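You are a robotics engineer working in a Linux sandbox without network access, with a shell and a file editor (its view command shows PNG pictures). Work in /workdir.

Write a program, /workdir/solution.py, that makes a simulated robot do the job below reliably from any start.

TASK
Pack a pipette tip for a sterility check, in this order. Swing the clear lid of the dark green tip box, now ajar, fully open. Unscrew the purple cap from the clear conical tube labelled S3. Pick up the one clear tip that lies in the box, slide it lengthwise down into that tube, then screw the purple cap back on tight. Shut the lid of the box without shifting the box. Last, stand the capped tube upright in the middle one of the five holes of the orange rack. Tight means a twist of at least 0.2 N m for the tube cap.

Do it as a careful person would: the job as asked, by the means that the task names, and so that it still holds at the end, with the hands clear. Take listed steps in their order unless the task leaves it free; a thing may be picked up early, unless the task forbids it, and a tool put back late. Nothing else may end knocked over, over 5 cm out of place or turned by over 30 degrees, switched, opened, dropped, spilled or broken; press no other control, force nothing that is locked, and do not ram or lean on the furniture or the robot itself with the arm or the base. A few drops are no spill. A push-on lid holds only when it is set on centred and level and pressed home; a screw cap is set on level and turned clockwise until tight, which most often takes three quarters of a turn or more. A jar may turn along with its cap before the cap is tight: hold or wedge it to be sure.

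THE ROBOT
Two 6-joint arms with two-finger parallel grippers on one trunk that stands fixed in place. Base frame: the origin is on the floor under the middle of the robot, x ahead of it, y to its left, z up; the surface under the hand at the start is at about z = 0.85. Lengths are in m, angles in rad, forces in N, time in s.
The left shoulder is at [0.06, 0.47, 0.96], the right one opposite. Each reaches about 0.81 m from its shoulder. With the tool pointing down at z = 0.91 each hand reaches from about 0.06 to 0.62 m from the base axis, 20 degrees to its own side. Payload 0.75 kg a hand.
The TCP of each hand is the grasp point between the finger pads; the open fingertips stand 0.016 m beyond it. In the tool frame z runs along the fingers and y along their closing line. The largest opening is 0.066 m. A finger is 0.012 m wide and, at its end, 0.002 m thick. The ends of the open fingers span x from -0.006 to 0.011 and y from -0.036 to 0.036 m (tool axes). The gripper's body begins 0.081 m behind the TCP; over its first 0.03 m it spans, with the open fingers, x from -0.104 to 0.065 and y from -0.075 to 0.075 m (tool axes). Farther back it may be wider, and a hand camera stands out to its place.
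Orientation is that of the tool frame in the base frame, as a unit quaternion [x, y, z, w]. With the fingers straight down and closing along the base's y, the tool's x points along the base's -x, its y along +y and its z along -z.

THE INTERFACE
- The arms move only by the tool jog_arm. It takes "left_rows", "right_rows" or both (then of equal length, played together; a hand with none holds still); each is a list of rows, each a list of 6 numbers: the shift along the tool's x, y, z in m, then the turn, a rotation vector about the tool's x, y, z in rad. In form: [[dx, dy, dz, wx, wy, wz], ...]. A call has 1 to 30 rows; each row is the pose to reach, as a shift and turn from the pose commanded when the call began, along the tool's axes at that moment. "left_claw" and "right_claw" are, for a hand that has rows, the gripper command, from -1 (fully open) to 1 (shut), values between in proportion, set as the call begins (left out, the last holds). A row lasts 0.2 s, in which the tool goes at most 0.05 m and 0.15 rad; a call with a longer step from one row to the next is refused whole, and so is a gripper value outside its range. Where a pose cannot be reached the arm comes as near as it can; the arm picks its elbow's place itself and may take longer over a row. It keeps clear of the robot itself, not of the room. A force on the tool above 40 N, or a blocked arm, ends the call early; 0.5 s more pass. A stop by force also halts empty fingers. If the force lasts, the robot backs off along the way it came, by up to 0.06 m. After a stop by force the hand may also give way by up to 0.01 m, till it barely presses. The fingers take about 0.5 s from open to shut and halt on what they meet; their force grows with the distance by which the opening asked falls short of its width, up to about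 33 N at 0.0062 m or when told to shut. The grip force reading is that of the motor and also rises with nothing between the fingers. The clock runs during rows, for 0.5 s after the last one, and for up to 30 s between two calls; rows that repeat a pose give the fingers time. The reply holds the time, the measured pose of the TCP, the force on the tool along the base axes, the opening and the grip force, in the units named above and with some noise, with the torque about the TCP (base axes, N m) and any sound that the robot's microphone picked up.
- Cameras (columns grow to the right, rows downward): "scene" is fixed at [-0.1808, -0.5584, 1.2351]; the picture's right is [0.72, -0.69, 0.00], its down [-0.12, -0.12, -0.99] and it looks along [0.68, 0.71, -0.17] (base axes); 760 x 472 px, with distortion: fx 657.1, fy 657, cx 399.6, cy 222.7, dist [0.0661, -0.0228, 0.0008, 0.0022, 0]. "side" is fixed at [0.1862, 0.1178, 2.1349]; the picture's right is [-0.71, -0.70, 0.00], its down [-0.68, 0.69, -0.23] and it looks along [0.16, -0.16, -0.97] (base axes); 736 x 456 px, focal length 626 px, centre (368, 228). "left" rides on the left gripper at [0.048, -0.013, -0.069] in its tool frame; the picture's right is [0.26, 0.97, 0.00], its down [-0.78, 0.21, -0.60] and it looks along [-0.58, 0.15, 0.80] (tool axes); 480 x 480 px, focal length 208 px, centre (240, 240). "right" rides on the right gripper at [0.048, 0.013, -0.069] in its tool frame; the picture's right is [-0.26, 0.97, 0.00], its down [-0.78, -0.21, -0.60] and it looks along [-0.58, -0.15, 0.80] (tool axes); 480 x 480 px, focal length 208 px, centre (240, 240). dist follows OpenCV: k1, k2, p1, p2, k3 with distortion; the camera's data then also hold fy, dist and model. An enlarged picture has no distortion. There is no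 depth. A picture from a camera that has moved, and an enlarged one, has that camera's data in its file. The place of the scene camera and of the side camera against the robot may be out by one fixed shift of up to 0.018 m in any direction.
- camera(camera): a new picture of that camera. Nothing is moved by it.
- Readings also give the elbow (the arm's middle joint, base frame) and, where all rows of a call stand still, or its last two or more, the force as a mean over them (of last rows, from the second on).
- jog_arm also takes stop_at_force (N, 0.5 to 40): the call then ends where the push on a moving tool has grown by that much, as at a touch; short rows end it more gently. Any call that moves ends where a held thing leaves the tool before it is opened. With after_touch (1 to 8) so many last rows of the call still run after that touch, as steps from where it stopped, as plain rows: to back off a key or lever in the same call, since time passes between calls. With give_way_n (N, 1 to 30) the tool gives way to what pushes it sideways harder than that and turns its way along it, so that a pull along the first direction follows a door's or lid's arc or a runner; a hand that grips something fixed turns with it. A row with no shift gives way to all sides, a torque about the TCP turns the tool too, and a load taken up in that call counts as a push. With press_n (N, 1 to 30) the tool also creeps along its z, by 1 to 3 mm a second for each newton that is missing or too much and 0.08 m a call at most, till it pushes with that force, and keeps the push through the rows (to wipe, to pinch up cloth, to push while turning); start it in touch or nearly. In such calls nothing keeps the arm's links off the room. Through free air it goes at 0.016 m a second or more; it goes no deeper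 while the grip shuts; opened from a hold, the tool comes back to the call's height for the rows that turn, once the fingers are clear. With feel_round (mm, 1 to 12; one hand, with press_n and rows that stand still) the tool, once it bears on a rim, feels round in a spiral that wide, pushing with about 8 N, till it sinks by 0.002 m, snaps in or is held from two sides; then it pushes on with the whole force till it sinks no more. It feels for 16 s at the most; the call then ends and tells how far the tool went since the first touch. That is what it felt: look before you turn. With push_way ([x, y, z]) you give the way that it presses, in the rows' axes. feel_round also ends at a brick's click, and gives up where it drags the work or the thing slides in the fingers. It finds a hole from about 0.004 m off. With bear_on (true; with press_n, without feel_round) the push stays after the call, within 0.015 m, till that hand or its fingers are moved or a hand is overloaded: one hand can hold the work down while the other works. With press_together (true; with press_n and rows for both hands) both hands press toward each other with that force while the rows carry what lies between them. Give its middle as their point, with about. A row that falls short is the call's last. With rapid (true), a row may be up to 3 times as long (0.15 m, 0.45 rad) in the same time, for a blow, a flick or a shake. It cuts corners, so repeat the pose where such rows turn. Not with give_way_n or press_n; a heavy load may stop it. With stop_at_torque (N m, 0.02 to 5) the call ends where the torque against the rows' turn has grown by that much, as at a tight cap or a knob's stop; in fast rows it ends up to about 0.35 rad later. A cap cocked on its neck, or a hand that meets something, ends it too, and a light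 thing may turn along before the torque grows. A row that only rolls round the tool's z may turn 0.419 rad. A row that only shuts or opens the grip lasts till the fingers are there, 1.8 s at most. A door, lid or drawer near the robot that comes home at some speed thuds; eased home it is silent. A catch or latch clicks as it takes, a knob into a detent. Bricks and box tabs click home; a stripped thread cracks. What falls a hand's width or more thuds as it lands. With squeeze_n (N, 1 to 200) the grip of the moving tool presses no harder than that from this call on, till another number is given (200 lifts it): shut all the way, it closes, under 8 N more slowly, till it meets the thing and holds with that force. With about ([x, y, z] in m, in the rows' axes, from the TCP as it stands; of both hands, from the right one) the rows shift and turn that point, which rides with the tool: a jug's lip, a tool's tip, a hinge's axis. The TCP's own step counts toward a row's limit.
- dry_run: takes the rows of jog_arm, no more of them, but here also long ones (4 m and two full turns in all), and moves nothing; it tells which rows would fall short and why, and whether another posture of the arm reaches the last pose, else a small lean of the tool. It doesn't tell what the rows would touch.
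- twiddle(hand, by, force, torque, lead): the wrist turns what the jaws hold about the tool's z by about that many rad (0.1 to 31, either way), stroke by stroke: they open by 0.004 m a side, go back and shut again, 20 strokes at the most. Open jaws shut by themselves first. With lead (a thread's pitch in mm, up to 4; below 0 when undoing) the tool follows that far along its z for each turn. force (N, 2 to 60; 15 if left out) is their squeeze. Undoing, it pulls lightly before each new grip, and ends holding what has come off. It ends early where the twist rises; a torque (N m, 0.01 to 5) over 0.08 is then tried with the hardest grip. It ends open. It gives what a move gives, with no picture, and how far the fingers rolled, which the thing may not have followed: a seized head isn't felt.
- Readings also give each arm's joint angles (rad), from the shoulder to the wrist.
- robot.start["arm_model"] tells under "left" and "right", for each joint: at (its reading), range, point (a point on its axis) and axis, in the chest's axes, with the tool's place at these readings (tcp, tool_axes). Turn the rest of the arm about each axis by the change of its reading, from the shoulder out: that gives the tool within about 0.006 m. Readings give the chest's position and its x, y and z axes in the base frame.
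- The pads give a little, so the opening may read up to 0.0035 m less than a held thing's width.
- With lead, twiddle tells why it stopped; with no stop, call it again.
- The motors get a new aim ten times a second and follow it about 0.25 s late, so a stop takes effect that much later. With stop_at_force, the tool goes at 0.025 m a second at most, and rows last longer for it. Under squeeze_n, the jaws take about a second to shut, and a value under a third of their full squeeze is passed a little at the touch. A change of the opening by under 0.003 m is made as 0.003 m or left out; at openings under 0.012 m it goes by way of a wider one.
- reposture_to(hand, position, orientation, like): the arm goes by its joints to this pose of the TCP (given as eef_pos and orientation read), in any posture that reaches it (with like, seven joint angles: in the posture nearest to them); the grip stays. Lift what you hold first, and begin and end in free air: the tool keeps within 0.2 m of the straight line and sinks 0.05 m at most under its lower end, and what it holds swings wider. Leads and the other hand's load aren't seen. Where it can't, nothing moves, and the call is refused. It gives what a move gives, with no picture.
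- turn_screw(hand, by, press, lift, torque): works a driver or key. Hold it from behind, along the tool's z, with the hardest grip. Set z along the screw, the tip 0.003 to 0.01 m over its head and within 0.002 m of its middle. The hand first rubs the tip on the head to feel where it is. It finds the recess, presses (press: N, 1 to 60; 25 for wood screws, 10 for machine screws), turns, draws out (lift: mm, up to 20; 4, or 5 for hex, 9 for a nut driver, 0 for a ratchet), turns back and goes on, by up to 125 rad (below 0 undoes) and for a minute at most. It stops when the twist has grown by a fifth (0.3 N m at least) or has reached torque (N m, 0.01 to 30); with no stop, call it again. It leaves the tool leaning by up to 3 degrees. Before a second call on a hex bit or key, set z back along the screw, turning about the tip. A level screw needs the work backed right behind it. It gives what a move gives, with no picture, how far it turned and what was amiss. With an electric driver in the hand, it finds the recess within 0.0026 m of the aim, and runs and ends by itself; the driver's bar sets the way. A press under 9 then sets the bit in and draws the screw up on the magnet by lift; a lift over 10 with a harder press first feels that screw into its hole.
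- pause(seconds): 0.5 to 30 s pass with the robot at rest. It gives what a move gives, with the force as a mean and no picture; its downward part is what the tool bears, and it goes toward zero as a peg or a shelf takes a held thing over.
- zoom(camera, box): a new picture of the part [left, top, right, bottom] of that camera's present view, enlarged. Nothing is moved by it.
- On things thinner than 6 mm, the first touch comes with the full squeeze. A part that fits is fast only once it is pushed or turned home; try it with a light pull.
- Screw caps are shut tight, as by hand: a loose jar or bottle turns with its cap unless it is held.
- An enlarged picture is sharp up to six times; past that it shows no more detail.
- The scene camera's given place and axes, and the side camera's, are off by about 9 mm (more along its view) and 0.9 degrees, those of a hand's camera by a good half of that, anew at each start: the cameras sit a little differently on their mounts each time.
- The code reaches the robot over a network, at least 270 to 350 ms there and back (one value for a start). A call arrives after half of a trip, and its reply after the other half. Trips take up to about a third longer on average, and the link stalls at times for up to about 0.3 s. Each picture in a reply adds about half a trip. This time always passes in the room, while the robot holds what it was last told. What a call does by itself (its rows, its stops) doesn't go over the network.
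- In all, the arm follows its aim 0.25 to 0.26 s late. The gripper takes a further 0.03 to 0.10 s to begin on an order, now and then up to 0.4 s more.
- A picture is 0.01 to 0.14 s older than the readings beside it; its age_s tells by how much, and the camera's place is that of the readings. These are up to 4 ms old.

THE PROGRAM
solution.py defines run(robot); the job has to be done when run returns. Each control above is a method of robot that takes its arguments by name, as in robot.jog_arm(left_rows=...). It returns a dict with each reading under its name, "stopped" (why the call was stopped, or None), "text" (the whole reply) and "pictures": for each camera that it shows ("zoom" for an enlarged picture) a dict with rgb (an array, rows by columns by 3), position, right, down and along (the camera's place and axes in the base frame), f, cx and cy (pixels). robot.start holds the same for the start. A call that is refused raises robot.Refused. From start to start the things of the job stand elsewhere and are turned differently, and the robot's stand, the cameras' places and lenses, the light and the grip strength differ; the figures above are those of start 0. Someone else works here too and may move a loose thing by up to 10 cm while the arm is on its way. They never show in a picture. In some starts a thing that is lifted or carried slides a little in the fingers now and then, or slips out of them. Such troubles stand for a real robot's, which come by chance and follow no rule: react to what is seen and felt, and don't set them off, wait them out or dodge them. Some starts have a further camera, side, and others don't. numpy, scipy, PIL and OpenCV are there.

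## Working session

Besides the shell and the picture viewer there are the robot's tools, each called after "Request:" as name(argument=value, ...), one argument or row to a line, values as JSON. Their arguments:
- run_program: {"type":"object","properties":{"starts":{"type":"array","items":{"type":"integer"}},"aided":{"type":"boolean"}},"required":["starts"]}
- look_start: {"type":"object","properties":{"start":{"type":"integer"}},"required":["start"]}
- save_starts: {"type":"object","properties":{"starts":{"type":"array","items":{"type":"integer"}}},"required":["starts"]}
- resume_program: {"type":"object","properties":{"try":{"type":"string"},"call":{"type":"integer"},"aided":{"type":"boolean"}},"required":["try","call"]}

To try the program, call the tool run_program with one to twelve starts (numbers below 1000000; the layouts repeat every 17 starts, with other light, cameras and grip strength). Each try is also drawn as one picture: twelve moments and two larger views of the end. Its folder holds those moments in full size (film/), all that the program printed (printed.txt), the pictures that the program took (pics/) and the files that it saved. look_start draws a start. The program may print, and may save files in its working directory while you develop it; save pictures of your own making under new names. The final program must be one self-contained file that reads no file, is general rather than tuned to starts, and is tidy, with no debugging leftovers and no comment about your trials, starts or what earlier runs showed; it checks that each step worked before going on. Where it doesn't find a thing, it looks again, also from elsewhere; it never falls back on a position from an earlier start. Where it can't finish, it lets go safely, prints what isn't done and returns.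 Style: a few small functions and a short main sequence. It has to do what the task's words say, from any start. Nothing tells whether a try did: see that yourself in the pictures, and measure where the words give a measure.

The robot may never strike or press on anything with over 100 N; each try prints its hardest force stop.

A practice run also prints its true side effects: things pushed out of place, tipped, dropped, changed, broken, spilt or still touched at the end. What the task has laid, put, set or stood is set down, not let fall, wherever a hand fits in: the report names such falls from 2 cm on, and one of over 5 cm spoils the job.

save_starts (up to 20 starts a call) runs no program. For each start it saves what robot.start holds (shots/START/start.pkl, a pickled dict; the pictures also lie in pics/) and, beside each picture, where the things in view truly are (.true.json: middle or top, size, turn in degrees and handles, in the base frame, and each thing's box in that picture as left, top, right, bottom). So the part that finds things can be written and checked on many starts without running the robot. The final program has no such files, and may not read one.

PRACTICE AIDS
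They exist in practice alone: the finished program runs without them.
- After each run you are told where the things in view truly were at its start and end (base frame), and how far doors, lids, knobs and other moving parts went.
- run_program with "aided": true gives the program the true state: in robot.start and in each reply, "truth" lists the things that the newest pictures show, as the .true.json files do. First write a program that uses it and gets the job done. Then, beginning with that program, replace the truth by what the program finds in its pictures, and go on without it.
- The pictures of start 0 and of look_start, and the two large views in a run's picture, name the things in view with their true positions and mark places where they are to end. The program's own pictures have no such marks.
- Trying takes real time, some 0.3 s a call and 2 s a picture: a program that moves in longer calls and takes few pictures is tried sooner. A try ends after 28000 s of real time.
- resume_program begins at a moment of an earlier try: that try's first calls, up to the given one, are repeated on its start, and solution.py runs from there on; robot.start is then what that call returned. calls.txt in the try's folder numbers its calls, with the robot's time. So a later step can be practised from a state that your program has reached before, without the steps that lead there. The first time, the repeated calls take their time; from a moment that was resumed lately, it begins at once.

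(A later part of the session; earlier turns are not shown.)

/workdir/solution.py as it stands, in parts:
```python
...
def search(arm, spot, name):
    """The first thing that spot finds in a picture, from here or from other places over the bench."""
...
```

```bash
cd /workdir && python - <<'P'
import random,glob,re
used={int(re.search(r'start(\d+)',d).group(1)) for d in glob.glob('runs/*start*')}
random.seed(35)
out={}
while len(out)<17:
    n=random.randrange(1000,1000000)
    if n not in used: out.setdefault(n%17,n)
print(list(out.items()))
P
sed -n 420,830p solution.py
```

```text
[(13, 576347), (12, 352660), (15, 787999), (6, 784607), (3, 358006), (10, 908065), (11, 162531), (14, 300795), (0, 453696), (9, 265396), (8, 784694), (5, 288427), (2, 685612), (4, 965111), (16, 520335), (7, 165672), (1, 707949)]
                                   np.zeros(6), loss="soft_l1").x
    box, share, scatter = fit_rims(picture, box @ pose(shift[:3], shift[3:]), HOLES, HOLE_RADIUS, (0.0014, 0.0009), 1)
    return box if share > 0.4 and scatter < 0.18 else None


def on_lid(angle, out, up, aside=0.0):
    """A point of the lid in the box's frame: out from the hinge and up from the lid's rim."""
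    cos, sin = np.cos(angle), np.sin(angle)
    return HINGE + np.stack(np.broadcast_arrays(up * sin - out * cos, aside, out * sin + up * cos), -1)


def lid_angle(picture):
    """The angle at which the edges of the lid best lie on edges in a picture that is given in the box's frame."""
    image = cv2.GaussianBlur(np.log(picture.rgb[..., 2].astype(np.float32) + 30), (0, 0), 0.9)
    slope = [cv2.Sobel(image, cv2.CV_32F, *order) for order in ((1, 0), (0, 1))]
    half, part = LID_HALF_WIDTH, np.linspace(0.05, 0.95, 40)[:, None]
    lines = [((LID_DEPTH, up, -half), (LID_DEPTH, up, half)) for up in (0, LID_HEIGHT)]
    lines += [((0.02, up, side), (LID_DEPTH, up, side)) for up in (0, LID_HEIGHT) for side in (-half, half)]
    lines += [((LID_DEPTH, 0, side), (LID_DEPTH, LID_HEIGHT, side)) for side in (-half, half)]
    angles = np.radians(np.arange(-10, 126, 0.5))
    score = np.zeros(len(angles))
    for start, end in np.array(lines):
        points = on_lid(angles[:, None], *(start + part * (end - start)).T)
        along = np.diff(picture.project(points[:, [0, -1]]), axis=1)
        along /= np.linalg.norm(along, axis=2, keepdims=True)
        right, down = (picture.sample(component, points) for component in slope)
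        edge = abs(right * along[..., 1] - down * along[..., 0]) - 2 * abs(right * along[..., 0] + down * along[..., 1])
        score += ndimage.maximum_filter1d((np.clip(edge, 0, 0.1) * picture.shows(points)).mean(1), 3)
    return angles[ndimage.gaussian_filter1d(score, 1.5).argmax()]


def best_placing(image, points, stencil, turns):
    """How well the stencil, a function of level points, can match this image of the points, and in which frame."""
    step = points[1, 0, 0] - points[0, 0, 0]
    square = plane((0, 0, 0), (int(0.1 / step) + 0.5) * step, step) + (step / 2, step / 2, 0)
    found = []
    for turn in turns:
        weights = stencil(square[..., :2] @ pose(turn=UP * turn)[:2, :2]).astype(np.float32)
        weights /= weights[weights > 0].sum()
        match = cv2.filter2D(image.astype(np.float32), -1, weights, borderType=cv2.BORDER_CONSTANT)
        _, score, _, (column, row) = cv2.minMaxLoc(match)
        found.append((score, pose(points[row, column], UP * turn)))
    return max(found, key=lambda placing: placing[0])


def fit_rack(picture, height):
    """The frame of the middle hole in the rack's top, which is at about this height, if all five show; or None."""
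    def stencil(points):
        gap = (np.linalg.norm(points[..., None, :] - RACK_HOLES[:, :2], axis=-1).min(-1) - RACK_HOLE_RADIUS) / 0.0015
        return gap * np.exp(-gap ** 2 / 2)

    for outline in picture.patches(orange)[:2]:
        points = plane(picture.on_level(outline.mean(0), height), 0.16, 0.0015)
        level = np.log(picture.sample(picture.grey, points) + 20)
        contrast = np.clip(level - cv2.GaussianBlur(level, (0, 0), 3), -0.03, 0.03) * picture.shows(points)
        guess = best_placing(contrast, points, stencil, np.radians(np.arange(-90, 90, 2.5)))[1]
        rack, share, scatter = fit_rims(picture, guess, RACK_HOLES, RACK_HOLE_RADIUS, (0.004, 0.002, 0.0012), UP)
        ends = apply(rack, RACK_HOLES[[0, -1]])[None]
        if share > 0.48 and scatter < 0.27 and abs(rack[2, 3] - height) < 0.015:
            if picture.shows(ends).all() and orange(picture.sample(picture.smooth, ends)).all():
                return rack
    return None


def fit_arc(picture, image, guess, radius):
    """The middle of the level disc, brighter than its ground, whose near edge shows best, and how well."""
    def stencil(points):
        distance = np.linalg.norm(points, axis=-1)
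        gap = (radius - distance) / 0.0008
        return gap * np.exp(-gap ** 2 / 2) * (points[..., 0] > 0.1 * distance)

    points = plane(guess, 0.035, 0.0004)
    level = picture.sample(image.astype(np.float32), points)
    contrast = np.clip(level - cv2.GaussianBlur(level, (0, 0), 3), -0.04, 0.04) / 0.04
    score, disc = best_placing(contrast, points, stencil, [bearing(picture.camera[:3, 3] - guess)])
    return disc[:3, 3], score


def fit_foot(picture, guess):
    """The middle of the tube's whitish foot over the orange rack, at the height of the guess; or None."""
    foot, score = fit_arc(picture, picture.rgb[..., 2] / (picture.rgb[..., 0] + 10.0), guess, TUBE_RADIUS)
    return foot if score > 1.2 else None


def fit_cap_on_rim(picture, mouth):
    """From below: the level shift that would bring the cap, which bears on the rim, over the mouth; or None."""
    mouth, mouth_score = fit_arc(picture, np.log(picture.smooth[..., 1] + 12) / 2, mouth, TUBE_RADIUS)
    cap, cap_score = fit_arc(picture, purple(picture.smooth), mouth + UP * CAP_HEIGHT, CAP_RADIUS)
    return (mouth - cap) * (1, 1, 0) if mouth_score > 0.9 and cap_score > 0.5 else None


def fit_tip(picture):
    """In the box's frame: the tip that hides holes of the tray, at its wide end with x toward its point; or None."""
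    def stencil(points):
        radius = np.interp(points[..., 0], (0.02 - TIP_LENGTH / 2, TIP_LENGTH / 2), (TIP_RADIUS, 0.0008))
        outside = np.maximum(abs(points[..., 1]) - radius, abs(points[..., 0]) - TIP_LENGTH / 2)
        return np.clip(0.5 - outside / 0.001, 0, 1)

    tip, turns = pose(UP * TIP_RADIUS), np.arange(0, 360, 3)
    for half, step in ((0.11, 0.001), (0.06, 0.0005)):
        points = plane(tip[:3, 3], half, step)
        gap = cKDTree(HOLES).query(picture.on_level(picture.project(points), 0))[0] - HOLE_RADIUS
        hole, tray = (gap < -0.0007) & picture.shows(points), (abs(gap - 0.0015) < 0.0007) & picture.shows(points)
        blue = picture.sample(picture.smooth[..., 2], points)
        brightness = (blue - np.median(blue[hole])) / (np.median(blue[tray]) - np.median(blue[hole]))
        score, tip = best_placing(np.clip(3 * brightness - 1.8, -1, 1) * hole, points, stencil, np.radians(turns))
        turns = np.degrees(bearing(tip[:, 0])) + np.arange(-3, 3.5)
    return tip @ pose((-TIP_LENGTH / 2, 0, 0)) if score > 0.1 else None


def fit_swing(before, after, tip):
    """By how much the hanging tip has swung about the y of its frame; it is a light streak in the second picture."""
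    angles, shaft = np.radians(np.arange(-30, 15.5, 0.5)), np.linspace((0.04, 0, 0), (0.08, 0, 0), 40)
    points = np.array([apply(tip @ pose(turn=(0, angle, 0)), shaft) for angle in angles])
    change = np.subtract(*(np.log(picture.sample(picture.smooth[..., 2], points) + 20) for picture in (after, before)))
    lighter = ndimage.gaussian_filter1d(np.clip(change - np.median(change), 0, 0.1), 2, axis=0)
    along = np.percentile(lighter, 35, axis=1)
    ridge = along - ndimage.grey_opening(along, 25)
    return angles[ridge.argmax()] if ridge.max() > 0.015 else 0


def fit_cap(picture, bench):
    """The middle of the level purple cap on the tube or on the bench, from its outline and its size; or None."""
    rim = np.vstack([circle(48) * CAP_RADIUS + UP * side * CAP_HEIGHT / 2 for side in (-1, 1)])
    directions = circle(36)[:, :2].T
    for outline in picture.patches(purple)[:2]:
        extent = (outline @ directions).max(0) + 0.5
        pixel = 2 * CAP_RADIUS / (extent[:18] + extent[18:]).max()
        guess = apply(picture.camera, np.r_[outline.mean(0) - picture.centre, picture.focal] * pixel)
        away = picture.camera[:3, 3] - guess
        outermost = rim[(picture.project(rim + guess) @ directions).argmax(0)]
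        shown = (away[2] > 0) | (outermost[:, :2] @ away[:2] > -0.4 * CAP_RADIUS * np.linalg.norm(away[:2]))

        def misfit(cap):
            return ((picture.project(rim + cap) @ directions).max(0) - extent)[shown] * pixel * 1000

        fit = optimize.least_squares(misfit, guess, loss="cauchy", f_scale=0.3, x_scale=0.001)
        off_level = min(abs(fit.x[2] - bench - height) for height in (CAP_HEIGHT / 2, CAP_LEVEL))
        if np.percentile(abs(fit.fun), 75) < 1 and off_level < 0.02:
            return fit.x
    return None


# ---------------------------------------------------------------- calibration

def viewpoint(arm, target, swerve=0, pitch=10, roll=0, distance=0.18):
    """A pose that aims the fingers at the target from the arm's side, leaning as much as the reach asks."""
    heading = bearing(target - arm.shoulder) + radians(swerve)
    for lean in range(pitch, 80, 3):
        goal = hand_pose(target, heading, radians(lean), radians(roll)) @ pose((0, 0, -distance))
        if arm.reaches(goal):
            return goal
    raise Trouble(f"the {arm.side} hand can't get a view of {np.round(target, 2)}")


def fit_errors(arm, views, box, box_known):
    """The arm's errors and the box's frame that explain these views, and each view's misfit in mm."""
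    def box_at(v):
        return moved(box, v[15:18]) @ pose(turn=UP * v[18])

    def misfit(v):
        gaps = [inverse(box_at(v)) @ arm.true_camera(joints, given, v[:15]) @ seen for joints, given, seen in views]
        return np.r_[np.ravel([np.r_[gap[:3, 3] * 1000, turn_of(gap) * 150] for gap in gaps]), 0.5 * v / sizes]

    sizes = np.r_[arm.ERROR_SIZES, [1e-4 if box_known else 1.0] * 4]
    fit = optimize.least_squares(misfit, np.r_[arm.errors, np.zeros(4)], loss="soft_l1", x_scale=0.01)
    return fit.x[:15], box_at(fit.x), abs(fit.fun[:-19]).reshape(-1, 6).max(1)


def calibrate(arm, box, box_known):
    """Finds the arm's errors from views of the tray, and gives the box's frame."""
    views, arm.errors = [], np.zeros(15)
    for view in [(0, 10, 0), (0, 10, 90), (-40, 35, 60), (-25, 58, 20, 0.25), (40, 35, -60), (0, 10, -90)] * 2:
        arm.swing(viewpoint(arm, box[:3, 3], *view))
        picture = arm.look(box[:3, 3], 0.10 if len(views) < 2 else 0.08)
        seen = fit_tray(picture, box[:3, 3])
        if seen is None:
            continue
        views = views[-5:] + [(arm.joints, camera_pose(picture.data), inverse(picture.camera) @ seen)]
        arm.errors, box, misfits = fit_errors(arm, views, box, box_known)
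        if len(views) == 6 and np.median(misfits) < 1.5 and misfits.max() < 4:
            return box
    raise Trouble(f"the {arm.side} arm's views of the tip box don't agree")


# ---------------------------------------------------------------- finding things

class Job:
    """The two arms, and where the things were last seen."""

    def __init__(self, robot):
        self.robot, self.left, self.right = robot, Arm(robot, "left"), Arm(robot, "right")
        self.left.other, self.right.other = self.right, self.left
        self.box = self.cap = self.seat_in_hand = None

    @property
    def bench(self):
        return self.box[2, 3] - TRAY_HEIGHT

    @property
    def seat(self):
        """Where the middle of the cap belongs on the tube that the left hand holds."""
        return apply(self.left.pose, self.seat_in_hand)

    @seat.setter
    def seat(self, place):
        self.seat_in_hand = apply(inverse(self.left.pose), place)


def rest(arm):
    """Takes the hand out of the way, to its own side."""
    arm.swing(hand_pose(arm.shoulder * (1, 0.85, 1) + (0.2, 0, 0.2), -np.sign(arm.shoulder[1]) * 0.3))
    if arm.opening < OPEN - 0.003:
        arm.grip(OPEN)


def search(arm, spot, name):
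    """The first thing that spot finds in a picture, from here or from other places over the bench."""
    lookouts = np.array([(0.36, 0.12, 1.17), (0.25, 0.08, 1.17), (0.42, 0.25, 1.17), (0.24, 0.22, 1.2)])
    for place in [None, *lookouts * (1, np.sign(arm.shoulder[1]), 1)]:
        if place is not None:
            arm.swing(hand_pose(place, bearing(place - arm.shoulder), radians(20)))
        found = spot(arm.look())
        if found is not None:
            return found
    raise Trouble(f"{name} isn't to be seen")


def level(frame):
    return pose(frame[:3, 3], UP * bearing(frame[:, 0]))


def find_box(arm):
    """Looks for the tray over the largest green patch on the bench: from where it shows, then from above."""
    def spot(picture):
        for outline in picture.patches(green)[:4]:
            guess = picture.on_level(outline.mean(0), 0.9) + (0.035, 0, 0.04)
            if 0.15 < guess[0] < 0.7 and abs(guess[1]) < 0.42:
                box = fit_tray(arm.look(guess, 0.13), guess)
                if box is None:
                    arm.swing(viewpoint(arm, guess, distance=0.2))
                    box = fit_tray(arm.look(guess, 0.13), guess)
                return box
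        return None

    return level(search(arm, spot, "the tip box"))


def find_cap(arm, bench):
    def spot(picture):
        for outline in picture.patches(purple)[:3]:
            cap = fit_cap(arm.look(picture.on_level(outline.mean(0), bench + CAP_LEVEL), 0.04), bench)
            if cap is not None:
                return cap
        return None

    return search(arm, spot, "the purple cap")


def sight_cap(job, arm, within=0.025):
    """Measures the cap from where the hand is. If it isn't near its place, it is found for the next try."""
    guess = job.cap
    cap = fit_cap(arm.look(guess, 0.04), job.bench)
    job.cap = find_cap(arm, job.bench) if cap is None else cap
    if cap is None or np.linalg.norm(cap - guess) > within:
        raise Trouble("the cap isn't where it was")


def find_rack(arm, height):
    def spot(picture):
        for outline in picture.patches(orange)[:2]:
            rack = fit_rack(arm.look(picture.on_level(outline.mean(0), height), 0.13), height)
            if rack is not None:
                return rack
        return None

    return search(arm, spot, "the orange rack")


def look_at_lid(job):
    """Measures the box anew, and gives the angle of its lid from a picture that is centred on the box."""
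    arm = job.right
    for swerve, pitch in [(35, 25), (35, 25), (15, 10), (45, 35)] * 2:
        target = apply(job.box, (0.035, 0, 0.025))
        arm.swing(viewpoint(arm, target, swerve, pitch))
        picture = arm.look(target, 0.115)
        box = fit_tray(picture, job.box[:3, 3])
        if box is not None:
            shift, job.box = np.linalg.norm((box - job.box)[:3, 3]), level(box)
            if shift < 0.012:
                return lid_angle(picture.within(box))
        elif swerve == 45:
            job.box = find_box(arm)
    raise Trouble("the tip box can't be made out")


def survey(job):
    rest(job.left)
    job.box = box = calibrate(job.right, find_box(job.right), False)
    rest(job.right)
    calibrate(job.left, job.box, True)
    job.cap = find_cap(job.left, job.bench)
    rest(job.left)
    look_at_lid(job)
    if np.linalg.norm((job.box - box)[:3, 3]) > 0.008:
        raise Trouble("the tip box has moved")


# ---------------------------------------------------------------- the lid

def opening_way(job, angle):
    """The rim of the lid rides up on the flank of the fingers; then they push the inside of its top."""
    tube = apply(inverse(job.box), job.cap)
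    pitch = radians(50 if tube[0] < 0 and abs(tube[1]) < 0.065 else 60)
    hand = hand_pose((0, 0, 0), 0, pitch)
    lift = [moved(hand, on_lid(a, 0.097, 0)) @ pose((0.0075, 0, -0.004))
            for a in np.linspace(min(angle, radians(75)), radians(80), 9)]
    push = [moved(hand, on_lid(a, 0.065, 0.031)) @ pose((0.003, 0, -FINGER_END))
            for a in np.radians([103, 109, 115, 116])]
    entry = lift[0] @ pose((0.007, 0, 0))
    way = [entry @ pose((0, 0, -0.035)), entry, *lift, *push, push[-1] @ pose((0.004, 0, -0.07))]
    return [job.box @ step for step in way], 0.034


def drawing_way(job, angle):
    """The open fingers straddle the side of the lid, and the far one draws it forward."""
    angles = np.linspace(angle, radians(62), 12)
    sweep = on_lid(angles, 0.085, LID_HEIGHT + np.interp(np.degrees(angles), (50, 115), (0.004, 0.009)), -0.05)
    entry = sweep[0] + (0.022, 0, 0)
    return [job.box @ hand_pose(point, radians(72), radians(70)) @ pose((-0.003, 0.033, -FINGER_END))
            for point in (entry + UP * 0.05, entry, *sweep, sweep[-1] + (0.005, 0, 0.05))], OPEN


def pressing_way(job, angle):
    """The shut fingers come from the side and press the top of the lid down."""
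    angles = np.linspace(angle, 0, 10)
    lead = np.interp(np.degrees(angles), (0, 20, 60, 90), (0.002, 0.007, 0.016, 0.021))
    sweep = on_lid(angles, 0.085, LID_HEIGHT + lead, np.interp(angles, (0, 0.7), (-0.035, -0.05)))
    entry = on_lid(angle, 0.085, LID_HEIGHT + lead[0] + 0.015, -0.05)
    for heading, pitch in np.radians([(65, 60), (62, 65), (60, 70), (55, 72)]):
        way = [job.box @ hand_pose(point, heading, pitch) @ pose((-0.003, 0, -FINGER_END))
               for point in (entry + UP * 0.03, entry, *sweep, sweep[-1] + UP * 0.05)]
        if all(job.right.reaches(step) for step in way):
            break
    return way, 0


def push_lid(arm, way, opening):
    """Takes the hand over the way's first pose to its second, along it, and away to its last."""
    arm.grip(opening)
    arm.swing(moved(way[0], UP * 0.015))
    arm.go(way[0])
    arm.go(way[1], 0.002, 0.01)
    arm.follow([step for start, end in zip(way[1:-2], way[2:-1]) for step in between(start, end, 0.006)])
    arm.go(way[-1], 0.02)
    arm.grip(OPEN)


def open_lid(job):
    for _ in range(4):
        angle = look_at_lid(job)
        if angle > LID_OPEN - radians(5):
            return rest(job.right)
        push_lid(job.right, *opening_way(job, angle))
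    raise Trouble("the lid doesn't open")


def raise_lid_from_behind(job, angle):
    """The left fingertips hold the box down meanwhile, as the stiff hinge would drag it along."""
    arm = job.left
    touch = job.box @ hand_pose((-0.026, 0.042, 0.007), radians(-80), radians(56)) @ pose((0, 0, -FINGER_END))
    arm.grip(0.03)
    arm.swing(moved(touch, UP * 0.035))
    arm.go(moved(touch, UP * 0.008), 0.002, 0.008)
    arm.follow(between(arm.pose, moved(touch, (0.001, -0.002, -0.01)), 0.003))
    push_lid(job.right, *drawing_way(job, angle))
    arm.follow(between(moved(arm.pose, UP * 0.002), moved(arm.pose, UP * 0.03), 0.005))
    rest(arm)


def shut_lid(job):
    """The picture tells the last few degrees poorly; the click of the catch tells them."""
    for _ in range(5):
        angle = look_at_lid(job)
        if angle < radians(10 if job.right.clicked else 3):
            return rest(job.right)
        if angle > radians(72):
            raise_lid_from_behind(job, angle)
        else:
            push_lid(job.right, *pressing_way(job, angle))
    raise Trouble("the lid doesn't shut")


# ---------------------------------------------------------------- taking hold and letting go

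def hold(arm, width, name, force=200):
    arm.source = arm.pose
    arm.grip(0, force)
    check_hold(arm, width, name)


def check_hold(arm, width, name):
    if not -0.005 < arm.opening - width < 0.003:
        raise Trouble(f"the {arm.side} hand hasn't got {name}")


def draw_back(arm):
    arm.go(moved(arm.pose, UP * 0.008) @ pose((0, 0, -0.055)), 0.02)


def let_go(arm, width):
```

```bash
cd /workdir && sed -n 830,1235p solution.py
```

```text
def let_go(arm, width):
    """Opens the fingers a little, draws them back and opens them fully."""
    arm.grip(width + 0.018)
    arm.source = None
    draw_back(arm)
    arm.grip(OPEN)


def let_go_of_cap(job, arm):
    """The light cap may cling to one finger; then it is taken again and let go anew."""
    for _ in range(4):
        arm.grip(2 * CAP_RADIUS + 0.018)
        cap = fit_cap(arm.look(apply(arm.pose, (0, 0, 0.011)), 0.04), job.bench)
        if cap is None or abs(apply(inverse(arm.pose), cap)[1]) < 0.0065:
            break
        arm.grip(0, 5)
    let_go(arm, 2 * CAP_RADIUS)


def back_off(arm):
    """Sets down what the hand still holds where it belongs, and takes the hand away."""
    if arm.source is not None and arm.opening > 0.003:
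        if np.linalg.norm(arm.pose[:2, 3] - arm.source[:2, 3]) > 0.015:
            lift = np.clip(HEADROOM + 0.01 - arm.pose[2, 3], 0.02, 0.07)
            arm.follow(between(arm.pose, moved(arm.pose, UP * lift)))
            arm.swing(moved(arm.source, UP * 0.06), (0, 0, CAP_LEVEL))
        arm.follow(between(arm.pose, arm.source, 0.004))
    with suppress(Trouble):
        if arm.source is not None:
            let_go(arm, arm.opening)
        elif arm.pose[2, 3] < HEADROOM:
            draw_back(arm)
    rest(arm)


def over_cap(arm, cap, lean, heading=None):
    """The pose in which the fingertips hold the cap."""
    heading = bearing(cap - arm.shoulder) if heading is None else heading
    return hand_pose(cap, heading, lean) @ pose((-0.003 * (lean > 0), 0, -0.011 + 0.004 * np.sin(lean)))


def least_lean(arm, places):
    """The least lean at which the hand reaches the cap at all these places."""
    for lean in np.radians(np.arange(0, 60, 3)):
        if all(arm.reaches(over_cap(arm, place, lean)) for place in places):
            return lean
    raise Trouble(f"the tube is out of the {arm.side} arm's reach")


def take_cap(job, arm, grasp_at, force=200):
    """Grips the cap in the pose that grasp_at gives for its place; gives how far the hand is off that pose."""
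    arm.swing(moved(grasp_at(job.cap), UP * 0.06))
    sight_cap(job, arm)
    arm.grip(0.05)
    arm.go(moved(grasp_at(job.cap), UP * 0.022), 0.0025)
    arm.go(grasp_at(job.cap), 0.0016, 0.008)
    hold(arm, 2 * CAP_RADIUS, "the cap", force)
    offset = inverse(grasp_at(job.cap)) @ arm.pose
    offset[1, 3] = 0
    return offset


# ---------------------------------------------------------------- the tube

def work_place(job):
    """The place before the box that is nearest to the tube, and where both hands can work on it."""
    near = apply(inverse(job.box), job.cap)
    x = near[0] if -0.155 < near[0] < -0.117 else -0.13
    for y in np.arange(max(near[1], 0.04), -0.1, -0.005):
        place = apply(job.box, (x, y, near[2]))
        if job.right.reaches(hand_pose(place + UP * 0.05, 0)):
            return place
    raise Trouble("there is no place for the tube that both hands reach")


def carry_tube(arm, hand_at, corners):
    """Takes the tube, which is held by its cap, through these places of the cap."""
    for corner in corners:
        arm.follow(between(arm.pose, hand_at(corner), 0.01))
        check_hold(arm, 2 * CAP_RADIUS, "the tube")


def move_tube(job, place):
    """Stands the tube at another place on the bench."""
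    def hand_at(cap):
        return over_cap(arm, cap, lean) @ offset

    arm = job.left
    lean = least_lean(arm, [job.cap + UP * 0.06, place + UP * 0.06])
    offset = take_cap(job, arm, lambda cap: over_cap(arm, cap, lean))
    place = np.r_[place[:2], job.cap[2]]
    carry_tube(arm, hand_at, np.array([job.cap, (place[0], *job.cap[1:]), place]) + UP * 0.012)
    arm.go(hand_at(place + UP * 0.006), 0.002, 0.004)
    arm.go(hand_at(place - UP * 0.001), 0.003, 0.002)
    job.cap = place
    let_go_of_cap(job, arm)
    sight_cap(job, arm)


def bring_tube_near(job):
    arm, place = job.left, work_place(job)
    if np.linalg.norm(place - job.cap) > 0.008:
        return move_tube(job, place)
    arm.swing(moved(over_cap(arm, job.cap, least_lean(arm, [job.cap + UP * 0.06])), UP * 0.06))
    sight_cap(job, arm, 0.008)


def hold_tube(job):
    """The left hand takes the standing tube from the side."""
    def grasp_at(cap):
        return hand_pose(cap - UP * 0.035, bearing(cap - arm.shoulder), radians(87)) @ pose((0, 0, -0.005))

    arm = job.left
    bring_tube_near(job)
    arm.swing(moved(grasp_at(job.cap) @ pose((0, 0, -0.07)), UP * 0.02))
    sight_cap(job, arm, 0.015)
    arm.grip(0.055)
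    arm.go(grasp_at(job.cap) @ pose((0, 0, -0.035)), 0.0025)
    arm.go(grasp_at(job.cap), 0.0016, 0.008)
    hold(arm, 2 * TUBE_RADIUS, "the tube")
    arm.bear_down(0.005)
    job.seat = job.cap


def release_tube(job):
    job.seat_in_hand = None
    back_off(job.left)


def find_hole(arm, hole, foot):
    """Brings the tube's foot, given in the hand's frame, into the hole: by sight, and anew if it bears on the rim."""
    upright = arm.pose
    for tries in range(6):
        arm.go(moved(upright, hole + UP * 0.004 - apply(upright, foot)), 0.0012, 0.004)
        seen = fit_foot(arm.look(hole, 0.04), apply(arm.pose, foot))
        if seen is None:
            raise Trouble("the tube's foot isn't over the rack")
        foot = apply(inverse(arm.pose), seen)
        if np.linalg.norm((seen - hole)[:2]) < 0.0012 + 0.0003 * tries:
            arm.follow(between(arm.pose, moved(arm.pose, hole - UP * 0.008 - seen), 0.002))
            if apply(arm.pose, foot)[2] < hole[2] - 0.004:
                return moved(upright, hole - apply(upright, foot))
    raise Trouble("the tube doesn't go into the hole")


def put_tube_in_rack(job, rack):
    """Carries the tube low over the bench as far as the way is free, and lowers it into the middle hole."""
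    arm, above = job.left, rack[:3, 3] + UP * (CAP_LEVEL + 0.012)
    way_is_free = job.cap[0] < apply(rack, RACK_HOLES)[:, 0].min() - 0.05
    corner = np.array([job.cap[0], above[1] if way_is_free else job.cap[1], job.cap[2] + 0.012])
    if way_is_free and least_lean(arm, [job.cap + UP * 0.06]) > MOST_LEAN:
        move_tube(job, corner)
    lean = least_lean(arm, [job.cap + UP * 0.06, above])
    offset = take_cap(job, arm, lambda cap: over_cap(arm, cap, lean))
    foot = apply(inverse(over_cap(arm, job.cap, lean) @ offset), (*job.cap[:2], max(job.bench, job.cap[2] - CAP_LEVEL)))
    corner[2] = job.cap[2] + 0.012
    way = [job.cap + UP * 0.012, corner, (*corner[:2], above[2]), above]
    carry_tube(arm, lambda cap: over_cap(arm, cap, lean) @ offset, way)
    arm.source = moved(find_hole(arm, rack[:3, 3], foot), UP * (RACK_FLOOR - RACK_HEIGHT - 0.001))
    job.cap = rack[:3, 3] + UP * IN_RACK
    arm.go(arm.source, 0.003, 0.005)
    let_go_of_cap(job, arm)
    sight_cap(job, arm)


def stand_tube_in_rack(job):
    arm = job.left
    for _ in range(3):
        arm.swing(viewpoint(arm, apply(job.box, (0.03, 0.22, -0.035)), distance=0.2))
        rack = find_rack(arm, job.bench + RACK_HEIGHT)
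        if np.linalg.norm(rack[:3, 3] + UP * IN_RACK - job.cap) < 0.008:
            return rest(arm)
        put_tube_in_rack(job, rack)
    raise Trouble("the tube doesn't stand in the middle hole")


# ---------------------------------------------------------------- the cap

def upright_on(job, cap, heading=0):
    """The pose of the upright right hand on the cap, at this heading from that of its arm."""
    return over_cap(job.right, cap, 0, bearing(cap - job.right.shoulder) + heading)


def regrip_cap(job, heading, height):
    job.right.grip(0.046)
    job.right.go(upright_on(job, job.seat + UP * height, heading), 0.002)
    hold(job.right, 2 * CAP_RADIUS, "the cap")


def turn_cap(arm, angle, rise):
    """Turns the upright hand counter-clockwise and raises it."""
    arm.follow(between(arm.pose, moved(arm.pose, UP * rise) @ pose(turn=-UP * angle), angle=0.13))


def loosen_cap(job):
    """The last stroke bears down, so that the cap stays on the neck when it comes free."""
    job.cap = job.seat
    take_cap(job, job.right, lambda cap: upright_on(job, cap, -STROKE))
    job.seat = job.cap
    for stroke, rise in enumerate((0.0004, 0.0004, -0.0004)):
        if stroke:
            regrip_cap(job, -STROKE, 0.002 * stroke)
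        for _ in range(4):
            turn_cap(job.right, STROKE / 4, rise)
    let_go_of_cap(job, job.right)


def lift_cap_off(job):
    """Pulls with a light grip, which slips before the tube is lifted."""
    arm, job.cap = job.right, job.seat + UP * THREAD
    take_cap(job, arm, lambda cap: upright_on(job, cap), 8)
    job.seat = seat = job.cap - UP * THREAD
    arm.follow(between(arm.pose, moved(arm.pose, UP * 0.02), 0.003))
    if job.seat[2] > seat[2] + 0.006 or arm.pose[2, 3] < arm.source[2, 3] + 0.012:
        raise Trouble("the cap doesn't come off")
    arm.grip(0, 14)
    check_hold(arm, 2 * CAP_RADIUS, "the cap")


def lay_cap_down(job):
    arm = job.right
    job.cap = apply(job.box, (-0.135, apply(inverse(job.box), job.seat)[1] - 0.14, CAP_HEIGHT / 2 - TRAY_HEIGHT))
    arm.source = goal = over_cap(arm, job.cap, 0, bearing(job.box[:, 0]))
    arm.go(moved(goal, UP * 0.135), 0.01)
    arm.go(moved(goal, UP * 0.015))
    arm.go(goal, 0.002, 0.004)
    let_go_of_cap(job, arm)
    sight_cap(job, arm)


def unscrew_cap(job):
    """Does nothing if the cap is off already."""
    if job.cap[2] > job.bench + CAP_LEVEL / 2:
        loosen_cap(job)
        lift_cap_off(job)
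        lay_cap_down(job)


def set_cap_on_tube(job):
    """Touches the rim off centre, looks from below for the mouth, and sets the cap on till it sinks past the rim."""
    arm, aside = job.right, job.left.pose[:3, 2] * -0.005
    offset = take_cap(job, arm, lambda cap: over_cap(arm, cap, 0, bearing(job.box[:, 0])))
    arm.go(moved(arm.pose, UP * 0.135), 0.01)
    arm.go(upright_on(job, job.seat + UP * 0.025) @ offset)
    aim, rim = moved(upright_on(job, job.seat + UP * 0.008) @ offset, aside), 0
    for _ in range(9):
        check_hold(arm, 2 * CAP_RADIUS, "the cap")
        arm.go(moved(aim, UP * 0.005), 0.0013)
        arm.follow(between(arm.pose, moved(aim, -UP * 0.007), 0.003))
        touch = arm.pose[:3, 3]
        if touch[2] < rim - 0.0025:
            arm.source, job.cap = arm.pose, job.seat
            return
        shift = fit_cap_on_rim(job.left.look(job.seat, 0.04), job.seat + UP * 0.003)
        if shift is None:
            raise Trouble("the cap isn't over the tube")
        arm.follow(between(arm.pose, moved(arm.pose, UP * 0.005), 0.003))
        if rim or np.linalg.norm(shift) > 0.003:
            rim = max(rim, touch[2])
            aim[:3, 3] = *(touch + shift)[:2], rim
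        else:
            aim = moved(aim, aside)
    raise Trouble("the cap doesn't go onto the tube")


def tighten_cap(job):
    """Turns till the twist is well over what is asked, or stays over it while the fingers slip; gives the angle."""
    arm, twists = job.right, []
    for part in range(25):
        if part and part % 5 == 0:
            regrip_cap(job, 0, THREAD * max(1 - part / 11, 0))
        turn_cap(arm, -STROKE / 5, -0.0015 if part < 5 else -0.0005)
        twists.append((arm.twist - job.left.twist) / 2)
        if twists[-1] > 1.6 * TIGHT or sum(twist > 1.1 * TIGHT for twist in twists) == 3:
            return len(twists) * STROKE / 5
    raise Trouble("the cap doesn't get tight")


def screw_cap_on(job):
    unscrew_cap(job)
    set_cap_on_tube(job)
    if tighten_cap(job) < radians(250):
        raise Trouble("the cap sits askew")
    job.cap = job.seat
    let_go_of_cap(job, job.right)
    rest(job.right)


# ---------------------------------------------------------------- the tip

def over_tip(arm, tip):
    """The pose in which the fingertips stand on both sides of the tip's wide end, just clear of the ground."""
    point = apply(tip, (0.009, 0, 0))
    for lean in np.radians(np.arange(0, 40, 2)):
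        hand = hand_pose(point, bearing(point - arm.shoulder), lean)
        hand = hand @ pose(turn=UP * bearing(tip[:3, 0] @ hand[:3, :3]))
        depth = TIP_RADIUS - 0.0008 - abs(hand[2, :2]) @ (0.005, 0.009)
        grasp = hand @ pose((-0.003, 0, depth - FINGER_END))
        if arm.reaches(grasp):
            return grasp
    raise Trouble("the tip is out of reach")


def find_tip(job):
    look_at_lid(job)
    arm, target = job.right, apply(job.box, (-0.015, -0.01, 0))
    for swerve, pitch, roll in (0, 5, -50), (30, 10, 0), (-20, 15, 0):
        arm.swing(viewpoint(arm, target, swerve, pitch, roll, 0.11))
        picture = arm.look(target, 0.085)
        box = fit_tray(picture, job.box[:3, 3])
        tip = None if box is None else fit_tip(picture.within(box))
        if tip is not None:
            return level(box @ tip)
    raise Trouble("the tip isn't to be seen")


def pick_tip(job):
    """Gives the tip's frame in that of the right hand."""
    arm, tip = job.right, find_tip(job)
    grasp = over_tip(arm, tip)
    arm.swing(grasp @ pose((0, 0, -0.06)))
    arm.grip(0.018)
    arm.go(grasp @ pose((0, 0, -0.015)), 0.002)
    arm.go(grasp, 0.0012, 0.005)
    hold(arm, 2 * TIP_RADIUS, "the tip", 12)
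    held = inverse(arm.pose) @ tip
    arm.go(arm.pose @ pose((0, 0, -0.04)), 0.01, 0.008)
    check_hold(arm, 2 * TIP_RADIUS, "the tip")
    return pose(held[:3, 3] * (1, 0, 1), (0, np.arctan2(-held[2, 0], held[0, 0]), 0))


def tip_is_in_tube(job):
    """From above, the filter of the tip shows as a dark spot in the tube's mouth."""
    arm = job.right
    for pitch in 36, 33, 39:
        arm.swing(hand_pose(job.seat + UP * 0.04, bearing(job.seat - arm.shoulder), radians(pitch), radians(165)))
        spots = dark_spots(arm.look(job.seat, 0.02), job.seat - UP * 0.02, FILTER_RADIUS, 0.05)
        if (np.linalg.norm((spots - job.seat)[:, :2], axis=1) < 0.011).any():
            return True
    return False


def slide_tip_in(job):
    def with_point_at(height):
        end = job.seat + UP * (0.003 + height + TIP_LENGTH)
        return hand_pose(end, bearing(end - arm.shoulder), np.pi / 2) @ inverse(held)

    arm, before = job.right, job.left.look(job.seat + UP * 0.04, 0.07)
    held = pick_tip(job)
    arm.swing(with_point_at(0.03), apply(held, (TIP_LENGTH, 0, 0)))
    arm.go(with_point_at(0.02), 0.002)
    check_hold(arm, 2 * TIP_RADIUS, "the tip")
    swing = fit_swing(before, job.left.look(job.seat + UP * 0.04, 0.07), arm.pose @ held)
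    if abs(swing) > radians(5):
        held = held @ pose(turn=(0, swing, 0))
        arm.go(with_point_at(0.02), 0.002)
    arm.go(with_point_at(0.026 - TIP_LENGTH), 0.0025, 0.008)
    check_hold(arm, 2 * TIP_RADIUS, "the tip")
    let_go(arm, 2 * TIP_RADIUS)


def pack_tip(job):
    rest(job.right)
    slide_tip_in(job)
    if not tip_is_in_tube(job):
        raise Trouble("the tip isn't in the tube")
    rest(job.right)


# ---------------------------------------------------------------- the job

def make_room(job):
    """Takes the hands away, all but one that steadies the tube."""
    back_off(job.right)
    if job.seat_in_hand is None:
        back_off(job.left)


def attempt(job, step):
    """Whether the step gets done in a few tries."""
    for tries in range(5):
        try:
            if tries:
                make_room(job)
            step(job)
            return True
        except (Trouble, job.robot.Refused) as trouble:
            print(f"{step.__name__}: {trouble}")
    return False


def give_up(job):
    for arm in (job.right, job.left):
        with suppress(Trouble, job.robot.Refused):
            back_off(arm)


STEPS = [survey, open_lid, hold_tube, unscrew_cap, pack_tip, screw_cap_on, release_tube, shut_lid, stand_tube_in_rack]


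def run(robot):
    job = Job(robot)
    for done, step in enumerate(STEPS):
        if not attempt(job, step):
            print("Not done:", ", ".join(left.__name__.replace("_", " ") for left in STEPS[done:]))
            return give_up(job)
```

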